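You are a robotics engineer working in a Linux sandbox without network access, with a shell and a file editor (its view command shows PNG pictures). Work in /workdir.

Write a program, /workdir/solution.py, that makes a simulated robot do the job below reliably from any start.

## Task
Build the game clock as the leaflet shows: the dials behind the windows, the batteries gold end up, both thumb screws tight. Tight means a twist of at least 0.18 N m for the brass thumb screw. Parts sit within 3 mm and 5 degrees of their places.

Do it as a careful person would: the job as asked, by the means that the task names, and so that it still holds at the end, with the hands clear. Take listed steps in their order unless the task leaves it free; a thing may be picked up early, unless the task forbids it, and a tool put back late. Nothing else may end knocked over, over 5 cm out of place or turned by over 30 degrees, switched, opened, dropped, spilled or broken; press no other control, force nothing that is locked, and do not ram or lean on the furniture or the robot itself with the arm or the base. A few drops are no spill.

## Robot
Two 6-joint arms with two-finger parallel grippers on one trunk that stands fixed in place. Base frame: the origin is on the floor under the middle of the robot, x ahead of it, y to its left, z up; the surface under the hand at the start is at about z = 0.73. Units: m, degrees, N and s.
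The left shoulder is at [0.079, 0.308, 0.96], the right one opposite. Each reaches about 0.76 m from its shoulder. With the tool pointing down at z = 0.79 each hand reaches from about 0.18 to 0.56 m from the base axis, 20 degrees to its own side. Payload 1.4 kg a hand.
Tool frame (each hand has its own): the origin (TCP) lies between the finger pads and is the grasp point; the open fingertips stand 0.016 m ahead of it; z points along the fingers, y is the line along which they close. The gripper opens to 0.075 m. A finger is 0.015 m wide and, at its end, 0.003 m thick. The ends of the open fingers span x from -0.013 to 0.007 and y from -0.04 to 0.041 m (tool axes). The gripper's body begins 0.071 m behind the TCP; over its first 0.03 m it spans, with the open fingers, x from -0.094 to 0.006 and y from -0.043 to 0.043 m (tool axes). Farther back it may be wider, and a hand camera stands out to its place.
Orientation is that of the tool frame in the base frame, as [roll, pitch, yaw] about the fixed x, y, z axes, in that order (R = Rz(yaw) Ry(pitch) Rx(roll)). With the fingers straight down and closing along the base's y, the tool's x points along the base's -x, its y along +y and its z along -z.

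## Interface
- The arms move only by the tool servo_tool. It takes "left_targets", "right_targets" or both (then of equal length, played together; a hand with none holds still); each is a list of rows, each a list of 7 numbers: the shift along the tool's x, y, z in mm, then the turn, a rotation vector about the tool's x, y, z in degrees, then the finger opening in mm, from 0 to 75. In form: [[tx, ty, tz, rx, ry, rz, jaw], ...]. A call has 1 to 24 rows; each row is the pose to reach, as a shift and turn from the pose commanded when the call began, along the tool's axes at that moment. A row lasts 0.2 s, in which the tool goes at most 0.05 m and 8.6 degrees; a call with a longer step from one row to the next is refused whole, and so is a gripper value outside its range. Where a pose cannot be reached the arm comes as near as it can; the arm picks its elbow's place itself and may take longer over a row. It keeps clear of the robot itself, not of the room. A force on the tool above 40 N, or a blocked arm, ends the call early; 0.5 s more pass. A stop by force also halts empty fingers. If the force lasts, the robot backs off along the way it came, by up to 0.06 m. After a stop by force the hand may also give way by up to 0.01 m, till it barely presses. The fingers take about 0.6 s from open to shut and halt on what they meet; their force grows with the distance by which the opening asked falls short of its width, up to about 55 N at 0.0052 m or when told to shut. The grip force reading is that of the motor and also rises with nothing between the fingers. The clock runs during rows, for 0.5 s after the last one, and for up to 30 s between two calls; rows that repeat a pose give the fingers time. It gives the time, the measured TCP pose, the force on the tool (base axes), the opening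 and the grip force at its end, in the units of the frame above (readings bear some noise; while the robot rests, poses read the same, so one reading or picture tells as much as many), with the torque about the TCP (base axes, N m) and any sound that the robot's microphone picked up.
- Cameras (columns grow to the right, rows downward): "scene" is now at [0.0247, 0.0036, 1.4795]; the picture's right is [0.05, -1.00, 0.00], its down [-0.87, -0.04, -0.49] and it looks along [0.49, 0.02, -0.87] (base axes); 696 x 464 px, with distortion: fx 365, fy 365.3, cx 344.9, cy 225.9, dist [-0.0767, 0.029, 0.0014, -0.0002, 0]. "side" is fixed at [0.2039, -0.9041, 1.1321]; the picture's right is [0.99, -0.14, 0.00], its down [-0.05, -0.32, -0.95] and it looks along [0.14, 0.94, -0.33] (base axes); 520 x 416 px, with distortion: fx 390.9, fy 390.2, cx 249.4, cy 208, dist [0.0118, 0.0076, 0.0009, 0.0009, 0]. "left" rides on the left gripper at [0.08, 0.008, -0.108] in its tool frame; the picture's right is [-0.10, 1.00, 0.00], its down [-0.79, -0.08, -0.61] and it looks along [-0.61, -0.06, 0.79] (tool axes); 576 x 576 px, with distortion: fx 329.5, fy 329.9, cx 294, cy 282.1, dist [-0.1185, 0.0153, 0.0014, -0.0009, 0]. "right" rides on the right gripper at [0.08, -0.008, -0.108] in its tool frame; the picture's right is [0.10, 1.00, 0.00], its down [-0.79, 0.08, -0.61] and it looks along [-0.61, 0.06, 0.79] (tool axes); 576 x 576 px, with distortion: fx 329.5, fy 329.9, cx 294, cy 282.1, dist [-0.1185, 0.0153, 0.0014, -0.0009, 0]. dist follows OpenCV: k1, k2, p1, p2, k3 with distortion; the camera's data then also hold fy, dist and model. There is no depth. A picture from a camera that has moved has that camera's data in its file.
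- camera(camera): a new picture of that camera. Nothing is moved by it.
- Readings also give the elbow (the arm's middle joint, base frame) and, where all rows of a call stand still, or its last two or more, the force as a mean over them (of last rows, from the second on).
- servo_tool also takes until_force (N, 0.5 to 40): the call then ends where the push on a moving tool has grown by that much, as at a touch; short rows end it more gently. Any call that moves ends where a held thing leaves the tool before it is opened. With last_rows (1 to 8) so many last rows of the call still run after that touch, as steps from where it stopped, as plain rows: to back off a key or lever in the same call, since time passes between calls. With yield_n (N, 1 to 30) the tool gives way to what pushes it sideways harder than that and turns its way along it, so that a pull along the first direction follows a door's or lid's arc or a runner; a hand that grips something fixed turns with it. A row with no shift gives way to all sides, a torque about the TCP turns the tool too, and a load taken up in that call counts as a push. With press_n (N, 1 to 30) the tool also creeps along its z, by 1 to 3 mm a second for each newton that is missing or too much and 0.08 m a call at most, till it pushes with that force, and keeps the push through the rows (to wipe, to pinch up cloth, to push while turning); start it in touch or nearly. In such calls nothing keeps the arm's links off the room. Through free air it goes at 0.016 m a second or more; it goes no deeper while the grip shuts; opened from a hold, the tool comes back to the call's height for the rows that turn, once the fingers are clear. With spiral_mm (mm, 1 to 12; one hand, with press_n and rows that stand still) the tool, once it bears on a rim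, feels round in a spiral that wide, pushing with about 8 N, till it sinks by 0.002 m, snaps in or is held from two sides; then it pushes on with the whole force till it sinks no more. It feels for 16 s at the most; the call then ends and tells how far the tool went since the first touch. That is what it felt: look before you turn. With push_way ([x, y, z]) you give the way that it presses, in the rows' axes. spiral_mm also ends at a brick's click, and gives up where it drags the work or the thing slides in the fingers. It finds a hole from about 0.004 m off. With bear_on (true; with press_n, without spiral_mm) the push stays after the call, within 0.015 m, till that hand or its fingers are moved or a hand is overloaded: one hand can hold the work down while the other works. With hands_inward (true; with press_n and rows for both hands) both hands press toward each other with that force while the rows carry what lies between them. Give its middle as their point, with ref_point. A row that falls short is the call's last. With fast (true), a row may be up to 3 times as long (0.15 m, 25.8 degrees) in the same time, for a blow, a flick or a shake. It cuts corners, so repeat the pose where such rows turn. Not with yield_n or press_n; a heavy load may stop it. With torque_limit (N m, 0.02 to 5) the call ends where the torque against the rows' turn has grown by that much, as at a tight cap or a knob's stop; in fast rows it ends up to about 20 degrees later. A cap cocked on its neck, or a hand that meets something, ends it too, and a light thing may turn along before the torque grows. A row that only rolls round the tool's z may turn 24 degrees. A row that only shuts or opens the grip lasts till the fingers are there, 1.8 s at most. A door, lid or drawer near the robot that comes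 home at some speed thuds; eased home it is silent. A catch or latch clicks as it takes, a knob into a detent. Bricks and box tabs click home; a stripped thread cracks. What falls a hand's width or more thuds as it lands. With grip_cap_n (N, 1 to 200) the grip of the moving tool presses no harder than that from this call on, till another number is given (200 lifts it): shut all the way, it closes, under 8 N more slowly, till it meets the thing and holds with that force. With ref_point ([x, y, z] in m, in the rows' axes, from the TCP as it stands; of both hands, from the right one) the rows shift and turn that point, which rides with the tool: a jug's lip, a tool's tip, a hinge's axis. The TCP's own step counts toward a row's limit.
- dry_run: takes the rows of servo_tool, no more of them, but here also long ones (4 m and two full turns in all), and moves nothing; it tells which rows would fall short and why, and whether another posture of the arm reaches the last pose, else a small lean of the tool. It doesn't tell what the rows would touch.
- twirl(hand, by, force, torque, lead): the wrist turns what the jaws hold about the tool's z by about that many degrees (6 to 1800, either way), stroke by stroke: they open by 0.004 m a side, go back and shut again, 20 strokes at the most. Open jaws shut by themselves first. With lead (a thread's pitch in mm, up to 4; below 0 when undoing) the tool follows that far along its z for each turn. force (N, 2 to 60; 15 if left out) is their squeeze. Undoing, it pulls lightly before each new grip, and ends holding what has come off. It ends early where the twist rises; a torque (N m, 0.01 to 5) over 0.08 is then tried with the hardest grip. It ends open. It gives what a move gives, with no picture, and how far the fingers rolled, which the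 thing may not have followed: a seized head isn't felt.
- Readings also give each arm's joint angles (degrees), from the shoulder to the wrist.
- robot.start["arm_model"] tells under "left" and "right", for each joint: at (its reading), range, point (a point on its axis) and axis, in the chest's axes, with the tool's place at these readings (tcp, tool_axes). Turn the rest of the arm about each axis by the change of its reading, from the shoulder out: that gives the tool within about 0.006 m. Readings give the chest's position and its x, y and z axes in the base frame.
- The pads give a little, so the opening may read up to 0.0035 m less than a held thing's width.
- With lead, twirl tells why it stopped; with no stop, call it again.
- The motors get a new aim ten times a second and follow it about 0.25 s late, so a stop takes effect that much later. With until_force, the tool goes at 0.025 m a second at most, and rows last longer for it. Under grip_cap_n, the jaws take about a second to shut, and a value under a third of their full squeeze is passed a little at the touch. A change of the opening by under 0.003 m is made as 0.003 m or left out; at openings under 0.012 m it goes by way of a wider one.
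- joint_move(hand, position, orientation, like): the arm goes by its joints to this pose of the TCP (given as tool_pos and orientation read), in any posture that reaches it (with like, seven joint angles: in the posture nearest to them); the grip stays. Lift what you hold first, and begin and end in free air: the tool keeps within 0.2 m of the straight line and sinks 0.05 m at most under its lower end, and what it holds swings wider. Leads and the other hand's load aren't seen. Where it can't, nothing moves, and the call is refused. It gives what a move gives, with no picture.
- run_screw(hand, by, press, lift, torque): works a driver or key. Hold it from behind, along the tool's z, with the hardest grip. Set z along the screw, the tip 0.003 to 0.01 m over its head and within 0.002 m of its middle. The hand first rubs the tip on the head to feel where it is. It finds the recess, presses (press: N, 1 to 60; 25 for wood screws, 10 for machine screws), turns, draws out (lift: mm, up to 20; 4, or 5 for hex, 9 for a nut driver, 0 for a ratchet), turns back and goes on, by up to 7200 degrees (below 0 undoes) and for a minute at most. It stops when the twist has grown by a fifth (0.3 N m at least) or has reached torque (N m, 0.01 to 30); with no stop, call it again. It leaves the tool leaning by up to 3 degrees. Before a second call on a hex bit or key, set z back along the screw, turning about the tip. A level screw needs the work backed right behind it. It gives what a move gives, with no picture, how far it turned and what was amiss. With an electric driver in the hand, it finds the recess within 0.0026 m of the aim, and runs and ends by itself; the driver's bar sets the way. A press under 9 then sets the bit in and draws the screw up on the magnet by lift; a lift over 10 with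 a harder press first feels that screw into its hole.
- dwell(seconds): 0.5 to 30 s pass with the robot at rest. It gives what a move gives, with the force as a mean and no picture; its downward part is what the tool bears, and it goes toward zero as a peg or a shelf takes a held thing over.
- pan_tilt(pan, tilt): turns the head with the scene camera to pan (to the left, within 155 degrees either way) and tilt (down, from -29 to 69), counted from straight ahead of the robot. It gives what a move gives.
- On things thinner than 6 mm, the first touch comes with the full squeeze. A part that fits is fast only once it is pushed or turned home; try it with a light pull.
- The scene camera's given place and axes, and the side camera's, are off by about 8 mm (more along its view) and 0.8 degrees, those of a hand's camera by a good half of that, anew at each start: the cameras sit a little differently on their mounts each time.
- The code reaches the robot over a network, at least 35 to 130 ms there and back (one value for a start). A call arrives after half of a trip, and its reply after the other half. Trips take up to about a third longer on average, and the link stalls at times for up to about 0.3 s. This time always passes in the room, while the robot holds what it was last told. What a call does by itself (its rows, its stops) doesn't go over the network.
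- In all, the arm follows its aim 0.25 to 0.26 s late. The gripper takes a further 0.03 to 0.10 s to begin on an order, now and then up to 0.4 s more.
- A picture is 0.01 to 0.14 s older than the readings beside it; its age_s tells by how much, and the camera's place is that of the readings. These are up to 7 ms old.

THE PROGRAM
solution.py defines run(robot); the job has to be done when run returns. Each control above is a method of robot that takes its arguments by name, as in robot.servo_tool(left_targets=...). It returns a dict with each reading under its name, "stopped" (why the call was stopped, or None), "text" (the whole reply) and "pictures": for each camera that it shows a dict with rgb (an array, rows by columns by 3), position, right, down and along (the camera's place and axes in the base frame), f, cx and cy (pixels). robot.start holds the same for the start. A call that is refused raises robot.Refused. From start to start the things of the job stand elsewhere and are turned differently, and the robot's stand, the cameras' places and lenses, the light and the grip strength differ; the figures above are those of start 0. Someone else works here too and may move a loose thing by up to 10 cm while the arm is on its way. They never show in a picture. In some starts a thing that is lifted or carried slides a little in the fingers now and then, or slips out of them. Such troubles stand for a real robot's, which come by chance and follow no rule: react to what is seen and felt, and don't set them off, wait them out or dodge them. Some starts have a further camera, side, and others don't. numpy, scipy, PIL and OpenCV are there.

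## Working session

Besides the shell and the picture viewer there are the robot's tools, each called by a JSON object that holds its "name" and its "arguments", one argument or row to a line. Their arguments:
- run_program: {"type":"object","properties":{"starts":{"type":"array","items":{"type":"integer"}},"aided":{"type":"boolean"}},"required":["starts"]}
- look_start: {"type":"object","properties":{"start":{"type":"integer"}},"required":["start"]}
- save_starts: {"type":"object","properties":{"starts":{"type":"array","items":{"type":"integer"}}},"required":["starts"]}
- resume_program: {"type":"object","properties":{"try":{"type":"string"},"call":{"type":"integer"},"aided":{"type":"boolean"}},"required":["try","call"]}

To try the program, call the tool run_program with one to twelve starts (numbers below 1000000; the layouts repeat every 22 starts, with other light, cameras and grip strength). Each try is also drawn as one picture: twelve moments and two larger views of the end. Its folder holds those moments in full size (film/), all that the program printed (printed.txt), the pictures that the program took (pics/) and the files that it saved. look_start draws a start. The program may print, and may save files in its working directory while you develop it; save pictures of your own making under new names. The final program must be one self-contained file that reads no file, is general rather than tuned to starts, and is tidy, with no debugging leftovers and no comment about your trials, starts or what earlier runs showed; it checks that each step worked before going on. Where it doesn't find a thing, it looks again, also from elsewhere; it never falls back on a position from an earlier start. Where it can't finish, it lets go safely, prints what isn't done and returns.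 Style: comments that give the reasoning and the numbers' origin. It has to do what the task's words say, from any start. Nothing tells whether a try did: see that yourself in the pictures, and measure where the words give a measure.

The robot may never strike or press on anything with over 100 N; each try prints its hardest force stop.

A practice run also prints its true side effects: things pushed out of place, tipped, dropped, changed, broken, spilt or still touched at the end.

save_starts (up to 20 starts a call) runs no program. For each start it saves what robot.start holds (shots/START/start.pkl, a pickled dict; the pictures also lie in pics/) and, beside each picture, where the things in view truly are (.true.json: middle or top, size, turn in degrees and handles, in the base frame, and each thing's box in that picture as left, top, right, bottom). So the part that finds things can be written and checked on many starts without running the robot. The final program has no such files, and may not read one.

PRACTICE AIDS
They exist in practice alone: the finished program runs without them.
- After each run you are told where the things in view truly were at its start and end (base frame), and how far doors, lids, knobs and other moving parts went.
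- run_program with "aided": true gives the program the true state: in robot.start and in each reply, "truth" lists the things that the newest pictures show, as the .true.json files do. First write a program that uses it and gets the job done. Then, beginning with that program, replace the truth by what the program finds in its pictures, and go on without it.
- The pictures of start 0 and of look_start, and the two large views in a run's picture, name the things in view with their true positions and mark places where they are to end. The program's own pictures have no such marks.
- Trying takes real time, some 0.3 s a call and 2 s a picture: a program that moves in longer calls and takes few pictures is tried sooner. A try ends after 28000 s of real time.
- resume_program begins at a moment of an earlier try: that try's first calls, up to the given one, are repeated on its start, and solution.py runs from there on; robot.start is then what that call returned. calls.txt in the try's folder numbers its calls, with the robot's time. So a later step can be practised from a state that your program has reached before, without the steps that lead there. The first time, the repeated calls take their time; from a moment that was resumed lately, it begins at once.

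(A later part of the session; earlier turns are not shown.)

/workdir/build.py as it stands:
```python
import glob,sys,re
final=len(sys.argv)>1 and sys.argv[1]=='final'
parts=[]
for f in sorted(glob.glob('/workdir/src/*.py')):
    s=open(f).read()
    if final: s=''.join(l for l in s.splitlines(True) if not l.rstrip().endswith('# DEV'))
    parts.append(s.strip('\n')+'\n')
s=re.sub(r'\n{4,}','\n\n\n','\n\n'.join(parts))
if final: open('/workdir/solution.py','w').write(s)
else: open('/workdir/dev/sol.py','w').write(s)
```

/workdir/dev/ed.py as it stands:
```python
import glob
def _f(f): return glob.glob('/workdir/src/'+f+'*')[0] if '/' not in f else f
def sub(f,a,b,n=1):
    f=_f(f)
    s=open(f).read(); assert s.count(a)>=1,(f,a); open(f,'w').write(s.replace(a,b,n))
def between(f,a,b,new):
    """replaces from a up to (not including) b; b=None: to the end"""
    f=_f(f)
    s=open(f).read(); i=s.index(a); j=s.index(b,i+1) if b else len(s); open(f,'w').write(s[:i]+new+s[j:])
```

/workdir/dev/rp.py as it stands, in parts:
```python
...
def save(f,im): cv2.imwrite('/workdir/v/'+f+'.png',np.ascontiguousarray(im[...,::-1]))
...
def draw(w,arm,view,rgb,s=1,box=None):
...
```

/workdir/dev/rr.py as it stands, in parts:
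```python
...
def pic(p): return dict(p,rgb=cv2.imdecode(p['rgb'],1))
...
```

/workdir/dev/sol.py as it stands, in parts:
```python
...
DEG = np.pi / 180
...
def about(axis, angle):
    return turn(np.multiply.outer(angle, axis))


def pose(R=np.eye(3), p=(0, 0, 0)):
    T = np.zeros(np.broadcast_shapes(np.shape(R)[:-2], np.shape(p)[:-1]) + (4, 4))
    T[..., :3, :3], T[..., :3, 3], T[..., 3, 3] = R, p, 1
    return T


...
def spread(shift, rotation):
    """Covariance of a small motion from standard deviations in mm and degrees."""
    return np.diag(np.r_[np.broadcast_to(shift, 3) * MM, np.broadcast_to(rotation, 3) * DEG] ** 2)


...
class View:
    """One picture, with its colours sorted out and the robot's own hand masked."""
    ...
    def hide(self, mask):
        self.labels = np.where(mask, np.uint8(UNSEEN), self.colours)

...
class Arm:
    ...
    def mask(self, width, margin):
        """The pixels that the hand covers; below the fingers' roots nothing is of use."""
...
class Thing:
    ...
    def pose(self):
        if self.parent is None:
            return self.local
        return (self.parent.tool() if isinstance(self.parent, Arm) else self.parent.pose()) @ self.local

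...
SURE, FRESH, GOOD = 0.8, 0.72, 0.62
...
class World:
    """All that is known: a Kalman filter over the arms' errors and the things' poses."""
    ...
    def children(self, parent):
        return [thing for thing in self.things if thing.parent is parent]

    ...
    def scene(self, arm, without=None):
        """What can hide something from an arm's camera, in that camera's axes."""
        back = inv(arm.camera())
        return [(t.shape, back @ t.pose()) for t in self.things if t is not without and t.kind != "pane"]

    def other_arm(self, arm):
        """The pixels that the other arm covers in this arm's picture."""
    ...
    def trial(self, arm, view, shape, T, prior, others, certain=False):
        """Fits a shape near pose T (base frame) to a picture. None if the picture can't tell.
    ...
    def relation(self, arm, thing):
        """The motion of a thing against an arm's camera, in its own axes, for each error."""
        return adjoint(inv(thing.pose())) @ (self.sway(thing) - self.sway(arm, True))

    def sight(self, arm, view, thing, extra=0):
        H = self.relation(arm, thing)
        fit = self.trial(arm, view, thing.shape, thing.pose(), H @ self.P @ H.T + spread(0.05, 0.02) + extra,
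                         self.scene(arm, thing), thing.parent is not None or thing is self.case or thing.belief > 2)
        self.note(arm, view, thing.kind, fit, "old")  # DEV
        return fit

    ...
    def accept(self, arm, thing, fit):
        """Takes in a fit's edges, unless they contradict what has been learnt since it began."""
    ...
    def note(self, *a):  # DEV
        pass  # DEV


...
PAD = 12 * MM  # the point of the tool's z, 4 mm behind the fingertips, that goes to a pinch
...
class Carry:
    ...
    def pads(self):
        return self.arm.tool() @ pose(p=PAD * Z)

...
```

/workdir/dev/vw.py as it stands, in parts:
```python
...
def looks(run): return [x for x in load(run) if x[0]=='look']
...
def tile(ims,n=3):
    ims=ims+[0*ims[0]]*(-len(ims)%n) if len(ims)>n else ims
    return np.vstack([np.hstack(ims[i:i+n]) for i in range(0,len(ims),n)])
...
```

View /workdir/v/a.png

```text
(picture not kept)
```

```bash
cd /workdir && cat src/40_vision.py
```

```text
# --------------------------------------------------------------------------------- vision

# Edges are sought in these mixtures of R, G and B; brightness counts little, since shadows
# change it too.
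MIX = np.array([[1, -0.5, -0.5], [0, 0.87, -0.87], [0.2, 0.2, 0.2]], np.float32)
PAINT_MIX = np.array(list(PAINT.values())) @ MIX.T

# Typical looks of each colour in light, in shade and (brass) when it mirrors the table:
# log(R / G), log(B / G) and log(G / the table's G), each channel raised by 8 against noise.
LOOKS = {"table": ((-0.75, 0, 0), (-0.5, 0, 0.3), (-0.75, -0.03, -0.7), (-0.38, 0, 0.3)),
         "wood": ((0.5, -0.5, -0.6), (0.33, -0.3, -0.3), (0.5, -0.35, -1.3), (0.25, -0.3, -1.0)),
         "pine": ((0.08, -0.25, 0.6), (0.05, -0.35, -0.1), (0.05, -0.18, 0.7)),
         "brass": ((0.25, -1.2, 0.2), (0.2, -0.7, 0.5), (0.1, -1.2, -0.6), (-0.25, -0.9, -0.8),
                   (0.45, -0.95, -1.15)),
         "orange": ((0.75, -1.0, -0.2), (0.62, -0.55, 0.1)),
         "red": ((1.25, -0.05, -0.7), (0.8, 0, -0.2)),
         "blue": ((-0.8, 0.8, -0.8), (-0.6, 0.5, -1.1)),
         "dark": ((0, 0.05, -0.9), (0, 0, -1.7), (-0.25, 0, -1.3), (-0.05, 0.03, -0.25)),
         "white": ((0, 0, 0.8), (-0.08, 0, 0.45), (0, 0.02, 0.25))}


def colour_table():
    """The nearest look for each cell of a grid over the three logarithms (16 steps a unit)."""
    looks = np.array(sum(LOOKS.values(), ()))
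    names = np.array([COLOURS.index(name) for name in LOOKS for _ in LOOKS[name]], np.uint8)
    ticks = np.arange(-40, 40) / 16
    return np.array([names[norm((grid([red], ticks, ticks)[:, None] - looks) * (1, 1, 0.3)).argmin(1)]
                     for red in ticks]).reshape(80, 80, 80)


def agreement():
    """What a label (column) says for a surface of a colour (row): 1 for it, below 0 against."""
    table = np.full((len(COLOURS), UNSEEN + 1), -1.0, np.float32)
    table[:, COLOURS.index("table")], table[:, UNSEEN] = -1.5, 0
    np.fill_diagonal(table, 1)
    mistakes = {"wood": dict(dark=0, orange=0.3, brass=0, pine=-0.3), "pine": dict(white=0.3),
                "white": dict(pine=0, dark=-0.3), "orange": dict(wood=0, brass=0.3),
                "brass": dict(wood=0, pine=0, dark=0, orange=0.25), "blue": dict(dark=0),
                "dark": dict(wood=-0.3, table=-0.5), "hole": dict(dark=1, wood=0),
                "thread": dict(white=2, dark=1, pine=1, brass=0)}
    for colour, labels in mistakes.items():
        table[COLOURS.index(colour), [COLOURS.index(label) for label in labels]] = list(labels.values())
    table[[COLOURS.index(colour) for colour in ("steel", "glass", "slot", "bezel", "stem")]] = 0
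    # A polished stem mirrors the table when it stands, and the ceiling when it lies.
    table[COLOURS.index("stem"), [COLOURS.index(label) for label in ("white", "dark", "pine")]] = 1, 0.4, 0.4
    return table


LABELS, AGREE = colour_table(), agreement()


class Lens:
    """A camera's optics, and what its pictures have told of its colour cast and exposure."""
    casts, exposure = (), PAINT["table"][1]

    def __init__(self, picture):
        self.f = np.array([picture["f"], picture["fy"]])
        self.centre = np.array([picture["cx"], picture["cy"]])
        self.dist = np.array(picture["dist"], float)
        self.size = np.array(picture["rgb"].shape[1::-1])

    def project(self, points):
        """Pixels of points in the camera's axes; those behind it land far outside."""
        depth = np.maximum(points[..., 2], 5 * MM)
        x, y = points[..., 0] / depth, points[..., 1] / depth
        k1, k2, p1, p2, k3 = self.dist
        r = np.minimum(x * x + y * y, 4)
        gain = 1 + r * (k1 + r * (k2 + r * k3))
        seen = np.stack([x * gain + 2 * p1 * x * y + p2 * (r + 2 * x * x),
                         y * gain + 2 * p2 * x * y + p1 * (r + 2 * y * y)], -1)
        return np.where(depth[..., None] > 5 * MM, np.clip(seen, -3, 3), -3) * self.f + self.centre

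    def rays(self, pixels):
        K = np.array([[self.f[0], 0, self.centre[0]], [0, self.f[1], self.centre[1]], Z])
        flat = cv2.undistortPointsIter(np.asarray(pixels, float).reshape(-1, 1, 2), K, self.dist,
                                       None, None, (cv2.TERM_CRITERIA_COUNT, 15, 0))
        return np.c_[flat[:, 0], np.ones(len(flat))]


def lookup(image, pixels):
    """An image's values at pixels; its border stands for everything outside."""
    u = np.clip(pixels[..., 0] + 0.5, 0, image.shape[1] - 1).astype(int)
    v = np.clip(pixels[..., 1] + 0.5, 0, image.shape[0] - 1).astype(int)
    return image[v, u]


def cast(scene, rays):
    """Casts camera rays at (shape, pose) pairs; what they miss is taken for table."""
    depth, colour, face = np.full(len(rays), 9.0), np.zeros(len(rays), int), np.zeros(len(rays), int)
    ways = unit(rays)
    for shape, T in scene:
        middle = apply(T, shape.middle)
        near = np.flatnonzero(norm(middle - ways * (ways @ middle)[:, None]) < shape.radius)
        if len(near):
            found = shape.cast(inv(T)[:3, 3], rays[near] @ T[:3, :3])
            first = found[0] < depth[near]
            depth[near[first]], colour[near[first]], face[near[first]] = (a[first] for a in found)
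    return depth, colour, face


class View:
    """One picture, with its colours sorted out and the robot's own hand masked."""

    def __init__(self, picture, lens):
        self.lens = lens
        rgb = cv2.GaussianBlur(picture["rgb"].astype(np.float32), (0, 0), 0.7)
        # The grey gripper body fills the bottom middle of every picture: the white reference.
        height, width = rgb.shape[:2]
        grey = rgb[-height // 10:, 2 * width // 5:3 * width // 5].mean((0, 1))
        lens.casts += (grey / grey[1],)
        rgb /= np.median(lens.casts, 0)
        log = np.log(rgb + 8)
        red, blue = log[..., 0] - log[..., 1], log[..., 2] - log[..., 1]
        teal = rgb[::4, ::4, 1][(red[::4, ::4] < -0.45) & (np.abs(blue[::4, ::4]) < 0.2)]
        if len(teal) > 800:
            lens.exposure = float(np.median(teal))
        self.exposure = lens.exposure  # DEV
        self.features = rgb @ MIX.T * np.float32(PAINT["table"][1] / lens.exposure)
        cells = (np.clip(a * 16 + 40.5, 0, 79).astype(np.uint8)
                 for a in (red, blue, log[..., 1] - np.float32(np.log(lens.exposure + 8))))
        self.light = cv2.dilate(self.features[..., 2], np.ones((5, 5)))
        self.colours = LABELS[tuple(cells)]
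        self.labels = self.colours

    def hide(self, mask):
        self.labels = np.where(mask, np.uint8(UNSEEN), self.colours)

    def marks(self, shape, T, others):
        """The edges of a shape at pose T that should show, among the other things.

        Returns points on them, the direction across each and the step of colour that way. A
        crease within one colour has a step of unknown sign, and so has mirroring steel.
        """
        pixel = norm(apply(T, shape.middle)) / self.lens.f[0]
        piece, spot, way = shape.edges(inv(T)[:3, 3], pixel * np.clip(shape.radius / pixel / 25, 3, 8))
        points = shape.place(piece, spot)
        seen = apply(T, points)
        keep = lookup(self.labels, self.lens.project(seen)) != UNSEEN
        if (rim := shape.end_rim(inv(T)[:3, 3])) is not None:
            keep &= np.abs(points[:, 2] - rim[2]) < 1.5 * MM
        keep = np.flatnonzero(keep)
        seen = seen[keep]
        across = unit(np.cross(seen, way[keep] @ T[:3, :3].T))
        ray, aside = seen / seen[:, 2:], across * 1.3 / self.lens.f[0]
        found = cast([(shape, T)] + others, np.vstack([ray, ray - aside, ray + aside]))
        depth, colour, face = (a.reshape(3, -1) for a in found)
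        # Where no table lies behind a thing, it is mostly a light wall or the leaflet.
        beyond = lookup(self.colours, self.lens.project(np.array([ray - 4 * aside, ray + 4 * aside])))
        colour[1:][(depth[1:] >= 9) & (beyond == COLOURS.index("white"))] = COLOURS.index("white")
        plain = colour[1] == colour[2]
        shows = ~plain | (face[1] != face[2]) | (np.abs(depth[1] - depth[2]) > 8 * MM)
        shows &= depth[0] > seen[:, 2] - 0.6 * MM
        step = PAINT_MIX[colour[2]] - PAINT_MIX[colour[1]] * ~plain[:, None]
        plain |= np.isin(colour[1:], (COLOURS.index("steel"), COLOURS.index("stem"))).any(0)
        keep = keep[shows]
        self.dev = piece[keep], spot[keep]  # DEV
        return points[keep], across[shows] @ T[:3, :3], step[shows], plain[shows]

    def slopes(self, T, points, across):
        """Where marks fall, their normals there, and how far a small motion moves them."""
        seen = apply(T, points)
        pixels = self.lens.project(seen)
        by_axis = (self.lens.project(seen[:, None] + T[:3, :3].T * 1e-5) - pixels[:, None]) / 1e-5
        along = np.einsum("nk,nkp->np", np.cross(across, seen @ T[:3, :3]), by_axis)
        normals = unit(along[:, ::-1] * (1, -1))
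        normals *= np.sign(np.einsum("nk,nkp,np->n", across, by_axis, normals))[:, None]
        slope = np.einsum("nkp,np->nk", by_axis, normals)
        return pixels, normals, np.c_[slope, np.cross(points, slope)]

    def crossings(self, pixels, normals, step, plain, reach):
        """Edges of the right colour step along each normal: offsets and strengths (0 to 1)."""
        offsets = np.arange(-reach - 1.5, reach + 1.6, 0.5)
        profile = 0
        for aside in (-1.2, 0, 1.2):
            at = (pixels + aside * normals[:, ::-1] * (1, -1))[:, None] + offsets[:, None] * normals[:, None]
            profile = profile + cv2.remap(self.features, at.astype(np.float32), None, cv2.INTER_LINEAR,
                                          borderMode=cv2.BORDER_REPLICATE) / 3
        rise = np.einsum("nsk,nk->ns", profile[:, 4:] - profile[:, :-4], unit(step))
        rise[plain] = np.abs(rise[plain])
        before, here, after = rise[:, :-2], rise[:, 1:-1], rise[:, 2:]
        # Steps under 2 are grain; a third of the expected step counts in full.
        full = np.clip(norm(step) / 3, 6, 18)[:, None]
        strength = np.clip((here - 2) / full, 0, 1) * (here >= before) * (here > after)
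        fine = 0.25 * np.clip((before - after) / np.minimum(before - 2 * here + after, -1e-6), -1, 1)
        return offsets[3:-3] + fine, strength

    def search(self, T, marks, prior, rng):
        """The motion within the prior that lays the most marks on edges (cross-entropy search)."""
        points, across, step, plain = (m[::len(m) // 200 + 1] for m in marks)
        pixels, normals, J = self.slopes(T, points, across)
        doubt = np.sqrt(np.einsum("ni,ij,nj->n", J, prior, J).mean())
        if doubt < 0.6:
            return np.zeros(6)
        reach = int(min(3.5 * doubt + 2, 45))
        strength = self.crossings(pixels, normals, step, plain, reach)[1] * np.where(plain, 0.4, 1)[:, None]
        root = np.linalg.cholesky(prior)
        J, mean, scatter = J @ root, np.zeros(6), np.eye(6) * 1.5
        for _ in range(6):
            blur = max(0.35 * np.sqrt(np.einsum("ni,ij,nj->n", J, scatter, J).mean()), 0.7)
            bell = np.exp(-0.5 * (np.arange(-int(6 * blur), int(6 * blur) + 1) / (2 * blur)) ** 2)
            near = np.minimum(cv2.filter2D(strength, -1, bell[None], borderType=cv2.BORDER_CONSTANT), 1)
            tries = np.vstack([mean, rng.multivariate_normal(mean, scatter, 400)])
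            column = np.clip((tries @ J.T + reach) * 2 + 0.5, 0, near.shape[1] - 1).astype(int)
            score = 60 * near[np.arange(len(J)), column].mean(1) - 0.5 * norm(tries) ** 2
            best = tries[np.argsort(-score)[:24]]
            mean, scatter = best[:8].mean(0), np.cov(best.T) + 0.05 * scatter
        return root @ mean

    def align(self, marker, T, prior, rng):
        """Fits a pose near T (with this covariance) to the edges that marker(pose) names.

        Returns the motion from T, the edges' information on it (matrix, vector), the share of
        the clear marks that were found and their number; None if too little of the thing shows.
        """
        marks = marker(T)
        if len(marks[0]) < 10:
            return None
        motion = self.search(T, marks, prior, rng)
        if motion.any():
            marks = marker(T @ nudge(motion))
        points, across, step, plain = marks
        # An edge has to show if its colours differ well, unless it lies in deep shade.
        lit = lookup(self.light, self.lens.project(apply(T @ nudge(motion), points))) > 17
        clear = ~plain & (norm(step) > 25) & lit
        if clear.sum() < 8:
            return None
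        stiffness = np.linalg.inv(prior)
        for reach, soft in ((4, 1.5), (3, 1.0), (2, 0.7), (2, 0.5), (2, 0.5)):
            pixels, normals, J = self.slopes(T @ nudge(motion), points, across)
            offsets, strength = self.crossings(pixels, normals, step, plain, reach)
            pick = np.arange(len(J)), (strength * np.exp(-(offsets / reach) ** 2)).argmax(1)
            offsets, strength = offsets[pick], strength[pick]
            # A mark is good to 0.7 px. Beyond 60 marks, more of them share the same errors.
            weight = strength * np.where(plain, 0.4, 1) / (1 + (offsets / soft) ** 2)
            weight /= 0.7 ** 2 * max(1, weight.sum() / 60)
            matrix = J.T @ (J * weight[:, None])
            vector = J.T @ (weight * offsets) + matrix @ motion
            motion = np.linalg.solve(matrix + stiffness, vector)
        self.fit = pixels, normals, offsets, strength, marks  # DEV
        # A long thing that has slid along itself misses only its ends, so the direction in
        # which the fewest edges are found counts as much as all the others.
        found = (strength > 0.3) & (np.abs(offsets) < 1.2) & clear
        A, B = (normals[m].T @ normals[m] + 1.5 * np.eye(2) for m in (clear, found))
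        weakest = np.linalg.eigvals(np.linalg.solve(A, B)).real.min()
        return motion, matrix, vector, (found.sum() / clear.sum() + weakest) / 2, clear.sum()

    def match(self, shape, T, labels):
        """The area (px) of a shape at poses T whose colours agree with the labels, less that
        of the colours that don't. Only faces turned away are taken as hidden."""
        seen = apply(T, shape.skin)
        facing = np.maximum(-np.sum(seen * (shape.normal @ np.swapaxes(T[..., :3, :3], -1, -2)), -1), 0)
        area = shape.area * facing * self.lens.f.prod() / norm(seen) ** 3
        return np.sum(area * AGREE[shape.tint, lookup(labels, self.lens.project(seen))], -1)

    def outline(self, shape, T, margin):
        """A mask of all that a shape covers, grown by a margin (px)."""
        mask = np.zeros(self.labels.shape, np.uint8)
        seen = apply(T, shape.body)
        if seen[:, 2].max() > 0.02:
            hull = cv2.convexHull(self.lens.project(seen[seen[:, 2] > 0.02]).round().astype(np.int32))
            cv2.fillConvexPoly(mask, hull, 1)
            cv2.polylines(mask, [hull], True, 1, 2 * margin + 1)
        return mask > 0

    def check(self, shape, T, others):
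        """Compares the picture's colours with a shape at pose T.

        Returns how well they agree on its visible part (up to 1), how much of its main colour
        lies unexplained just outside it (as a share of that part), and that part's share.
        """
        pixels = self.lens.project(apply(T, shape.body))
        low, high = np.clip([pixels.min(0), pixels.max(0)], -0.3 * self.lens.size, 1.3 * self.lens.size)
        step = max((high - low).max() / 44, 0.7)
        ticks = [np.arange(a - 5 * step, b + 5 * step, step) for a, b in zip(low, high)]
        pixels = grid(*ticks)
        rays, label = self.lens.rays(pixels), lookup(self.labels, pixels)
        (depth, colour, _), behind = cast([(shape, T)], rays), cast(others, rays)[0]
        covers = (depth < 9).reshape(len(ticks[0]), -1).astype(np.uint8)
        shows = (depth < behind + MM) & (depth < 9) & (label != UNSEEN)
        telling = shows & AGREE[colour].any(1)
        if not telling.any():
            return 1, 0, shows.sum() / (covers.sum() + 1)
        fringe = (cv2.dilate(covers, np.ones((11, 11))) > cv2.dilate(covers, np.ones((3, 3)))).ravel()
        spill = fringe & (behind >= 9) & (label == shape.colour[0])
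        return AGREE[colour, label][telling].mean(), spill.sum() / telling.sum(), shows.sum() / covers.sum()

    def stem(self, shape, T):
        """How plainly a stem shows at pose T (0 to 1): as a strip that differs from both its
        sides, be it bright or dark. It may lie 3 mm off."""
        radius, _, half = shape.half[-1]
        line = apply(T, np.outer(np.linspace(0.25, 1.5, 6) * half, Z))
        aside = unit(np.cross(line[0], T[:3, 2]))
        offsets = np.add.outer(np.array([0, -1, 1]) * (radius + 2.5 * MM), np.linspace(-3, 3, 5) * MM)
        pixels = self.lens.project(line + offsets[..., None, None] * aside)
        looks = lookup(self.features, pixels)
        contrast = norm(looks[1:] - looks[0]).min(0) * (lookup(self.labels, pixels[0]) != UNSEEN)
        # The head reaches 13 mm from its middle, and has bright and dark strips of its own.
        beyond = norm(np.cross(unit(line), apply(T, shape.centre[0]))) > 14 * MM
        return np.clip(contrast * beyond / 15 - 0.5, 0, 1).mean(1).max()

    def guess(self, kind, rest, colour, blob, labels, camera, rng):
        """The places and turns on the table at which a kind, lying so, best explains a blob:
        (score, pose) of the best, and of the best that is turned clearly otherwise."""
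        shape, sign = SHAPES[kind], COLOURS.index(colour)
        key = apply(rest, shape.skin[shape.tint == sign].mean(0))
        way = camera[:3, :3] @ self.lens.rays(blob.mean(0))[0]
        spot = camera[:3, 3] + way * (TABLE + key[2] - camera[2, 3]) / min(way[2], -0.05)
        size = np.r_[[0.25 * shape.skin[shape.tint == sign].std(0).max() + MM] * 2, 0.2]
        # Each eighth of a turn has its own search, so that no direction is lost early.
        sectors = 1 if kind in ROUND and abs(rest[2, 2]) > 0.99 else 8
        best = np.c_[np.tile(spot[:2], (sectors, 1)), np.arange(sectors) * np.pi / 4]
        for shrink in (1.8, 1.2, 0.7, 0.4, 0.2):
            tries = best[:, None] + rng.normal(0, size * shrink, (len(best), 14, 3)) * (np.arange(14) > 0)[:, None]
            poses = pose(about(Z, tries[..., 2]), tries * (1, 1, 0) + TABLE * Z) @ shifted(rest, -key * (1, 1, 0))
            score = self.match(shape, inv(camera) @ poses, labels)
            pick = np.arange(len(best)), score.argmax(1)
            best, poses, score = tries[pick], poses[pick], score[pick]
            if shrink == 1.2:
                best = best[np.argsort(-score)[:4]]
        first = score.argmax()
        period = 1 if kind in ROUND + ("movement", "case", "closed case") else 2
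        turned = np.flatnonzero(np.cos(period * (best[:, 2] - best[first, 2])) < 0.8)
        return [(score[i], poses[i]) for i in [first, *turned[np.argsort(-score[turned])[:1]]]]

    def tumble(self, kind, colour, blob, labels, depth, rng):
        """The three poses, turned anyhow, in which a kind best explains a blob. Each is set back
        along its line of sight until it touches what lies behind it, at these depths."""
        shape, ray = SHAPES[kind], self.lens.rays(blob.mean(0))[0]
        coloured = shape.skin[shape.tint == COLOURS.index(colour)]
        turns = Rotation.from_quat(rng.normal(size=(400, 4))).as_matrix()[:, None]
        asides = np.zeros((400, 1, 3))
        for shrink, count in ((1, 12), (0.7, 8), (0.45, 5), (0.25, 3), (0.12, 3), (0, 3)):
            far = np.full(turns.shape[:2], lookup(depth, blob.mean(0)) - shape.radius)
            for _ in range(3):
                poses = pose(turns, far[..., None] * ray + asides - turns @ coloured.mean(0))
                seen = apply(poses, shape.body[::3])
                far += np.clip((lookup(depth, self.lens.project(seen)) - seen[..., 2]).min(-1), -0.03, 0.03)
            score = self.match(shape, poses, labels)
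            order = np.argsort(-score.max(1))[:count]
            pick = order, score.argmax(1)[order]
            noise = rng.normal(0, shrink, (2, count, 24, 3)) * (np.arange(24) > 0)[:, None]
            turns = turn(noise[0] * 18 * DEG) @ turns[pick][:, None]
            asides = asides[pick][:, None] + noise[1] * (4 * MM, 4 * MM, 0)
        return poses[pick]
```

```bash
cd /workdir/dev && python - <<'E'
from ed import *
between('50','    def sight(self, arm, view, thing, extra=0):','    def accept(self','''    def sight(self, arm, view, thing, extra=0):
        H = self.relation(arm, thing)
        fit = self.trial(arm, view, thing.shape, thing.pose(), H @ self.P @ H.T + spread(0.05, 0.02) + extra,
                         self.scene(arm, thing), thing.parent is not None or thing is self.case or thing.belief > 2)
        self.note(arm, view, thing.kind, fit, "old")  # DEV
        return fit

    def second_sight(self, arm, view, thing):
        """Seeks a thing that fits badly farther off, as far as its play goes. One in the fingers
        may also have swung round between the pads."""
        fit, local = self.sight(arm, view, thing), thing.local
        if not fit or fit.score > SURE or thing.play is None:
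            return fit
        best = max(fit.score + 0.1, GOOD), fit, local
        for swung in (0, 18, -18, 36, -36, 54, -54, 72, -72):
            if swung and (thing.parent is not arm or max(fit.score, best[1].score) > FRESH):
                break
            thing.local = pose(about(Y, swung * DEG), PAD * Z) @ pose(p=-PAD * Z) @ local
            wider = self.sight(arm, view, thing, thing.play)
            if wider and wider.share > 0.3 and wider.score - 0.05 * bool(swung) > best[0]:
                best = wider.score, wider, thing.local
        thing.local = best[2]
        self.P[thing.slots, thing.slots] += thing.play * (best[1] is not fit)
        return best[1]

''')
E
cd .. && python build.py && cd dev && python vw.py 039_start139 154:200,120,180 155:200,120,180 156:200,120,180 | grep -E "look|screw"
```

```text
451 looks
look 154
     screw old sc 0.61 sup 0.61 ag 0.66 sp 0.00 sh 0.36 st 0.0/0.0 [-0.08  0.02  0.05  0.    0.05  0.  ]
     screw old sc 0.57 sup 0.57 ag 1.08 sp 0.00 sh 0.83 st 0.0/0.0 [ 0.38  0.02 -0.12  0.04 -0.21 -0.  ]
     screw old sc 0.61 sup 0.61 ag 0.65 sp 0.00 sh 0.36 st 0.0/0.0 [-0.06  0.    0.04  0.    0.05  0.  ]
     screw old sc 0.58 sup 0.58 ag 1.08 sp 0.00 sh 0.83 st 0.0/0.0 [ 0.39  0.02 -0.12  0.04 -0.17 -0.  ]
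     screw old sc 0.61 sup 0.61 ag 1.08 sp 0.00 sh 0.85 st 0.0/0.0 [ 0.99  0.07 -0.68  0.04  3.52 -0.01]
     screw old sc 0.66 sup 0.66 ag 1.09 sp 0.00 sh 0.85 st 0.0/0.0 [  9.04   0.06   0.67  -0.04 -12.54   0.04]
     screw old sc 0.43 sup 0.43 ag 0.85 sp 0.00 sh 0.81 st 0.0/0.0 [-4.7   0.21  4.5   0.29  7.65  0.01]
     screw old sc 0.53 sup 0.53 ag 1.02 sp 0.05 sh 0.86 st 0.0/0.0 [ 5.86 -0.28  0.4  -0.37 -3.84  0.04]
     screw old sc 0.30 sup 0.30 ag 0.81 sp 0.00 sh 0.86 st 0.0/0.0 [-4.53 -0.02 -1.68  0.03  5.92  0.  ]
     screw old sc 0.55 sup 0.55 ag 1.00 sp 0.00 sh 0.86 st 0.0/0.0 [ 8.03 -0.43  3.12 -0.68 -5.07  0.04]
     screw old sc 0.46 sup 0.46 ag 0.86 sp 0.00 sh 0.85 st 0.0/0.0 [-0.78  0.   -0.66 -0.01  2.07 -0.  ]
     screw old sc 0.36 sup 0.26 ag 0.87 sp 0.00 sh 0.85 st 0.7/0.0 [ 1.93 -0.6   2.6  -0.89  0.24  0.02]
     screw old sc 0.23 sup 0.49 ag 0.78 sp 0.00 sh 0.84 st 0.0/0.7 [ 1.56  0.01 -0.41 -0.03 -0.8  -0.  ]
look 155
     screw old sc 0.42 sup 0.43 ag 0.54 sp 0.00 sh 0.19 st 0.0/0.0 [-0.06  0.1  -0.03 -0.02 -0.01 -0.04]
     screw old sc 0.22 sup 0.22 ag 0.98 sp 0.00 sh 0.83 st 0.0/0.0 [-0.21  0.07 -0.24  0.04  0.23  0.  ]
     screw old sc 0.45 sup 0.46 ag 0.55 sp 0.00 sh 0.19 st 0.0/0.0 [-0.04  0.04 -0.02 -0.02 -0.01 -0.01]
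     screw old sc 0.23 sup 0.23 ag 0.98 sp 0.00 sh 0.83 st 0.0/0.0 [-0.22  0.08 -0.22  0.05  0.24  0.  ]
     screw old sc 0.42 sup 0.42 ag 1.07 sp 0.00 sh 0.83 st 0.0/0.0 [-7.31 -0.14  2.14 -0.24 12.39  0.01]
     screw old sc 0.61 sup 0.61 ag 1.06 sp 0.00 sh 0.85 st 0.0/0.0 [ 2.65 -0.1   1.68 -0.05  4.09  0.01]
     screw old sc 0.29 sup 0.29 ag 1.00 sp 0.00 sh 0.83 st 0.0/0.0 [-10.54   0.13   4.02   0.13  22.25   0.01]
     screw old sc 0.47 sup 0.47 ag 1.04 sp 0.01 sh 0.85 st 0.0/0.0 [ 2.89 -0.36  2.02 -0.56 -4.32  0.06]
     screw old sc 0.20 sup 0.20 ag 0.70 sp 0.00 sh 0.84 st 0.0/0.0 [-5.4  -0.01  1.09 -0.04  8.23 -0.  ]
     screw old sc 0.51 sup 0.51 ag 0.87 sp 0.00 sh 0.86 st 0.0/0.0 [ 7.19 -0.36  4.91 -0.45 -3.92  0.03]
     screw old sc 0.39 sup 0.39 ag 0.55 sp 0.00 sh 0.81 st 0.0/0.0 [ 3.14  0.01  4.45 -0.02 -1.87 -0.  ]
     screw old sc 0.42 sup 0.42 ag 0.88 sp 0.00 sh 0.87 st 0.0/0.0 [ 11.37  -0.47   7.15  -0.55 -11.22   0.01]
     screw old sc 0.56 sup 0.70 ag 0.55 sp 0.00 sh 0.85 st 0.0/0.3 [ 5.21  0.01 -1.89 -0.   -5.57 -0.  ]
look 156
     screw old sc 0.75 sup 0.76 ag 0.54 sp 0.00 sh 0.30 st 0.0/0.0 [-0.1   0.12  0.   -0.01  0.   -0.05]
     screw old sc 0.22 sup 0.31 ag 0.46 sp 0.00 sh 0.78 st 0.0/0.0 [ 0.16  0.1   0.58  0.06 -0.3  -0.  ]
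     screw old sc 0.75 sup 0.76 ag 0.54 sp 0.00 sh 0.26 st 0.0/0.0 [-0.08  0.08  0.   -0.01 -0.01 -0.02]
     screw old sc 0.22 sup 0.31 ag 0.46 sp 0.00 sh 0.78 st 0.0/0.0 [ 0.16  0.09  0.57  0.06 -0.29 -0.  ]
     screw old sc 0.45 sup 0.57 ag 0.43 sp 0.00 sh 0.81 st 0.0/0.0 [-1.72  0.24  6.01  0.33  3.63 -0.01]
     screw old sc 0.58 sup 0.58 ag 0.73 sp 0.00 sh 0.83 st 0.0/0.0 [-2.25 -0.06  4.   -0.18  5.41  0.  ]
     screw old sc 0.39 sup 0.56 ag 0.38 sp 0.00 sh 0.80 st 0.0/0.0 [-2.62  0.28  3.52  0.32 10.28  0.02]
     screw old sc 0.69 sup 0.69 ag 0.77 sp 0.00 sh 0.84 st 0.0/0.0 [ 3.48 -0.16  3.01 -0.5  -3.47  0.01]
     screw old sc -0.09 sup 0.23 ag 0.24 sp 0.00 sh 0.83 st 0.0/0.0 [ 0.12  0.01  0.82 -0.02  2.5  -0.  ]
     screw old sc 0.43 sup 0.43 ag 0.69 sp 0.00 sh 0.85 st 0.0/0.0 [ 5.25 -0.25  2.37 -0.33 -3.48  0.02]
     screw old sc -0.09 sup 0.24 ag 0.22 sp 0.00 sh 0.83 st 0.0/0.0 [ 1.12  0.01 -0.04 -0.02  4.26 -0.  ]
     screw old sc 0.68 sup 0.58 ag 0.64 sp 0.00 sh 0.86 st 0.7/0.0 [ 5.96 -0.36  2.98 -0.6  -2.04  0.  ]
     screw old sc -0.20 sup 0.41 ag 0.14 sp 0.00 sh 0.83 st 0.0/0.5 [ 4.72  0.01 -1.21 -0.    0.02 -0.  ]
```

View /workdir/v/a.png

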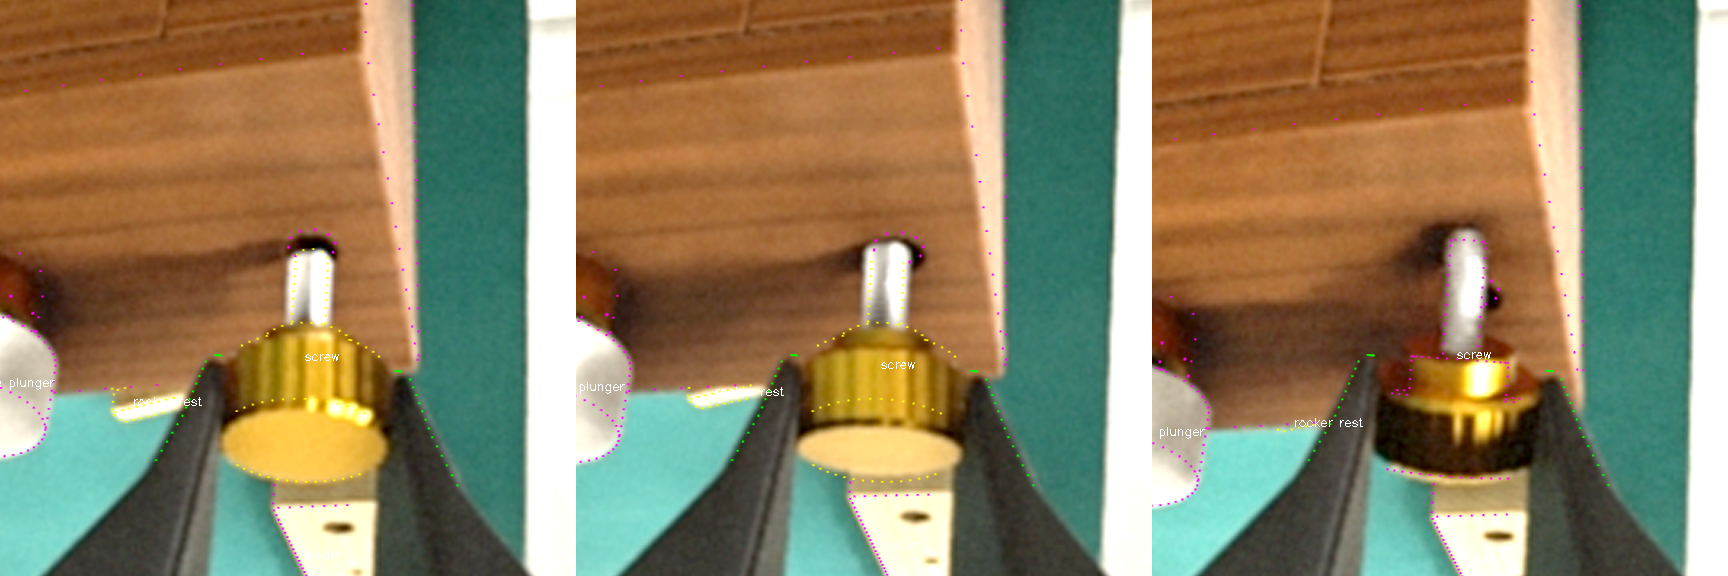

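```bash
cd /workdir/dev && cat > held.py <<'E'
"""held.py kind runs..: scores of the believed pose and of wrongly swung ones, for things in the fingers"""
from vw import *
kind=sys.argv[1].replace('_',' ');rows=[]
for run in sys.argv[2:]:
    for i,x in enumerate(looks(run)):
        arms,things,P,n,case,sought=pickle.loads(x[4])
        if not any(t.kind==kind and t.parent is arms[x[1]=='right'] for t in things): continue
        w=World.__new__(World);w.arms,w.things,w.pictures,w.case,w.sought=arms,things,n,case,sought
        for t in things: t.shape=SHAPES[t.kind]
        w.P=np.zeros((312,312));w.P[:len(P),:len(P)]=P;w.rng=np.random.default_rng(0)
        a=arms[x[1]=='right'];v=View(pic(x[2]),a.lens);v.hide(a.mask(a.width,3)|w.other_arm(a))
        t=w.children(a)[0];f=w.sight(a,v,t);g=w.sight(a,v,t,t.play);L=t.local;o=[]
        for s in (-54,-36,36,54):
            t.local=pose(about(Y,s*DEG),PAD*Z)@pose(p=-PAD*Z)@L;h=w.sight(a,v,t,t.play);o.append(h.score if h else 0)
        rows.append((f.score if f else np.nan,g.score if g else np.nan,max(o)))
        if f and (max(rows[-1][:2])<0.62 or max(o)>max(rows[-1][:2])): print(run,i,np.round(rows[-1],2),'sh %.2f'%f.share)
r=np.array(rows);b=np.nanmax(r[:,:2],1);print(len(r),'none',np.isnan(b).sum(),'best pct',np.nanpercentile(b,(2,5,10,25,50)).round(2),'margin pct',np.nanpercentile(b-r[:,2],(2,5,10,25,50)).round(2))
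E
R=$(ls ../runs | grep -E "^039"); (python held.py screw $R > /tmp/h1.txt 2>&1 & python held.py screw $(ls ../runs | grep -E "^036") > /tmp/h2.txt 2>&1; wait); cat /tmp/h1.txt /tmp/h2.txt
```

```text
/workdir/dev/held.py:17: RuntimeWarning: All-NaN slice encountered
  r=np.array(rows);b=np.nanmax(r[:,:2],1);print(len(r),'none',np.isnan(b).sum(),'best pct',np.nanpercentile(b,(2,5,10,25,50)).round(2),'margin pct',np.nanpercentile(b-r[:,2],(2,5,10,25,50)).round(2))
039_start133 142 [0.52 0.55 0.44] sh 0.83
039_start133 143 [0.57 0.54 0.38] sh 0.75
039_start133 149 [0.62 0.57 0.36] sh 0.83
039_start133 150 [0.59 0.58 0.27] sh 0.82
039_start135 123 [0.59 0.58 0.29] sh 0.81
039_start135 125 [0.49 0.49 0.32] sh 0.75
039_start135 131 [0.43 0.35 0.22] sh 0.83
039_start135 132 [0.4  0.52 0.31] sh 0.83
039_start136 109 [0.59 0.64 0.65] sh 0.82
039_start136 118 [0.47 0.54 0.85] sh 0.85
039_start136 119 [0.31 0.4  1.  ] sh 0.84
039_start136 120 [0.56 0.58 1.  ] sh 0.84
039_start136 121 [0.67 0.59 1.  ] sh 0.84
039_start139 147 [0.84 0.89 1.  ] sh 0.84
039_start139 154 [0.58 0.62 0.54] sh 0.83
039_start139 155 [0.23 0.41 0.55] sh 0.82
039_start139 156 [0.22 0.47 0.64] sh 0.78
039_start140 170 [0.48 0.62 0.82] sh 0.81
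039_start140 171 [0.52 0.56 0.48] sh 0.81
039_start140 172 [0.32 0.42 0.21] sh 0.76
039_start140 182 [0.82 0.81 0.88] sh 0.84
039_start140 183 [0.75 0.79 1.  ] sh 0.84
039_start142 112 [0.15 0.41 1.  ] sh 0.82
039_start142 113 [0.5  0.57 1.  ] sh 0.81
039_start142 114 [0.66 0.73 1.  ] sh 0.81
039_start147 123 [0.78 0.8  1.  ] sh 0.82
039_start147 124 [0.76 0.76 1.  ] sh 0.82
039_start148 123 [0.89 0.89 1.  ] sh 0.82
039_start149 117 [-0.04 -0.04 -0.04] sh 0.82
039_start153 139 [0.15 0.38 1.  ] sh 0.84
113 none 2 best pct [0.4  0.42 0.55 0.66 0.78] margin pct [-0.55 -0.32 -0.2   0.    0.15]
/workdir/dev/held.py:17: RuntimeWarning: All-NaN slice encountered
  r=np.array(rows);b=np.nanmax(r[:,:2],1);print(len(r),'none',np.isnan(b).sum(),'best pct',np.nanpercentile(b,(2,5,10,25,50)).round(2),'margin pct',np.nanpercentile(b-r[:,2],(2,5,10,25,50)).round(2))
036_start110 111 [0.6  0.59 0.5 ] sh 0.76
036_start112 115 [0.58 0.56 0.52] sh 0.84
036_start114 153 [0.56 0.56 0.61] sh 0.83
036_start114 160 [0.49 0.49 1.  ] sh 0.82
036_start114 161 [0.76 0.76 1.  ] sh 0.83
036_start114 162 [0.67 0.68 1.  ] sh 0.83
036_start114 163 [0.83 0.83 1.  ] sh 0.83
036_start116 132 [0.71 0.82 1.  ] sh 0.84
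036_start116 133 [0.82 0.82 1.  ] sh 0.82
036_start116 134 [0.9  0.81 1.  ] sh 0.82
036_start119 136 [0.59 0.59 0.4 ] sh 0.81
036_start119 137 [0.53 0.53 0.41] sh 0.73
036_start119 145 [0.6  0.57 0.25] sh 0.74
036_start121 155 [0.76 0.74 1.  ] sh 0.83
036_start121 156 [0.86 0.78 1.  ] sh 0.83
036_start121 164 [0.58 0.61 0.53] sh 0.76
036_start122 113 [0.75 0.82 1.  ] sh 0.82
036_start122 114 [0.8  0.83 1.  ] sh 0.82
036_start122 115 [0.9  0.91 1.  ] sh 0.82
036_start122 116 [0.88 0.92 1.  ] sh 0.82
036_start122 117 [0.9 0.9 1. ] sh 0.82
036_start122 118 [0.91 0.92 1.  ] sh 0.82
036_start122 128 [0.59 0.59 0.83] sh 0.84
036_start122 129 [0.79 0.79 0.92] sh 0.84
036_start123 21 [0.61 0.64 0.68] sh 0.84
036_start123 111 [0.61 0.56 0.57] sh 0.82
036_start123 112 [0.53 0.55 0.68] sh 0.82
036_start123 121 [0.57 0.57 0.11] sh 0.73
036_start124 107 [0.1 nan 1. ] sh 0.83
036_start124 108 [0.14  nan 1.  ] sh 0.83
036_start124 109 [0.17  nan 1.  ] sh 0.83
036_start124 117 [0.53 0.51 0.59] sh 0.39
036_start124 118 [0.56 0.56 0.57] sh 0.43
036_start124 124 [0.46 0.57 0.54] sh 0.84
036_start128 118 [1. 1. 1.] sh 0.84
104 none 1 best pct [0.18 0.53 0.58 0.65 0.76] margin pct [-0.82 -0.24 -0.18 -0.    0.12]
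```

```bash
cd /workdir/dev && sed -i 's/o.append(h.score if h else 0)/o.append(h.score if h and not h.end_on else 0)/; s/if f and (max(rows\[-1\]\[:2\])<0.62 or max(o)>max(rows\[-1\]\[:2\]))/if f and (max(rows[-1][:2])<0.5 or max(o)>max(rows[-1][:2])+0.05)/' held.py && (python held.py screw $(ls ../runs | grep -E "^039") > /tmp/h1.txt 2>&1 & python held.py screw $(ls ../runs | grep -E "^036") > /tmp/h2.txt 2>&1; wait); cat /tmp/h1.txt /tmp/h2.txt | grep -v "nanmax\|Warning"; cat > vm.py <<'E'
"""vm.py run:idx[:x0,y0,size].. : overlays from several runs, as they were logged after that look"""
from vw import *
ims=[]
for s in sys.argv[1:]:
    run,i,*c=s.split(':');L=looks(run);x=L[int(i)];y=L[int(i)+1]
    arms,things,*_=pickle.loads(x[4]);w=World.__new__(World);w.arms,w.things=arms,things;w.pictures=0
    for t in things: t.shape=SHAPES[t.kind]
    a=arms[x[1]=='right'];p=pic(x[2]);v=View(p,a.lens);v.hide(a.mask(a.width,3))
    x0,y0,n=map(int,c[0].split(',')) if c else (200,120,180);k=384/n
    im=draw(w,a,v,p['rgb'],k);ims.append(cv2.resize(im[int(y0*k):int(y0*k)+384,int(x0*k):int(x0*k)+384],(384,384)))
save('a',tile(ims,4))
E
python vm.py 036_start124:107 036_start124:109 039_start142:112 039_start153:139 039_start136:119 039_start135:131 039_start140:172 039_start149:117
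```

```text
039_start135 125 [0.49 0.49 0.32] sh 0.75
039_start135 131 [0.43 0.35 0.22] sh 0.83
039_start136 118 [0.47 0.54 0.74] sh 0.85
039_start136 119 [0.31 0.4  0.31] sh 0.84
039_start139 155 [0.23 0.41 0.55] sh 0.82
039_start139 156 [0.22 0.47 0.64] sh 0.78
039_start140 172 [0.32 0.42 0.06] sh 0.76
039_start142 112 [0.15 0.41 0.32] sh 0.82
039_start149 117 [-0.04 -0.04 -0.04] sh 0.82
039_start153 139 [0.15 0.38 0.52] sh 0.84
113 none 2 best pct [0.4  0.42 0.55 0.66 0.78] margin pct [-0.14  0.    0.03  0.16  0.29]
036_start114 160 [0.49 0.49 0.45] sh 0.82
036_start114 163 [0.83 0.83 0.9 ] sh 0.83
036_start116 134 [0.9  0.81 1.  ] sh 0.82
036_start124 107 [0.1   nan 0.24] sh 0.83
036_start124 108 [0.14  nan 0.28] sh 0.83
036_start124 109 [0.17  nan 0.3 ] sh 0.83
036_start124 117 [0.53 0.51 0.59] sh 0.39
104 none 1 best pct [0.18 0.53 0.58 0.65 0.76] margin pct [-0.13 -0.06 -0.    0.12  0.19]
```

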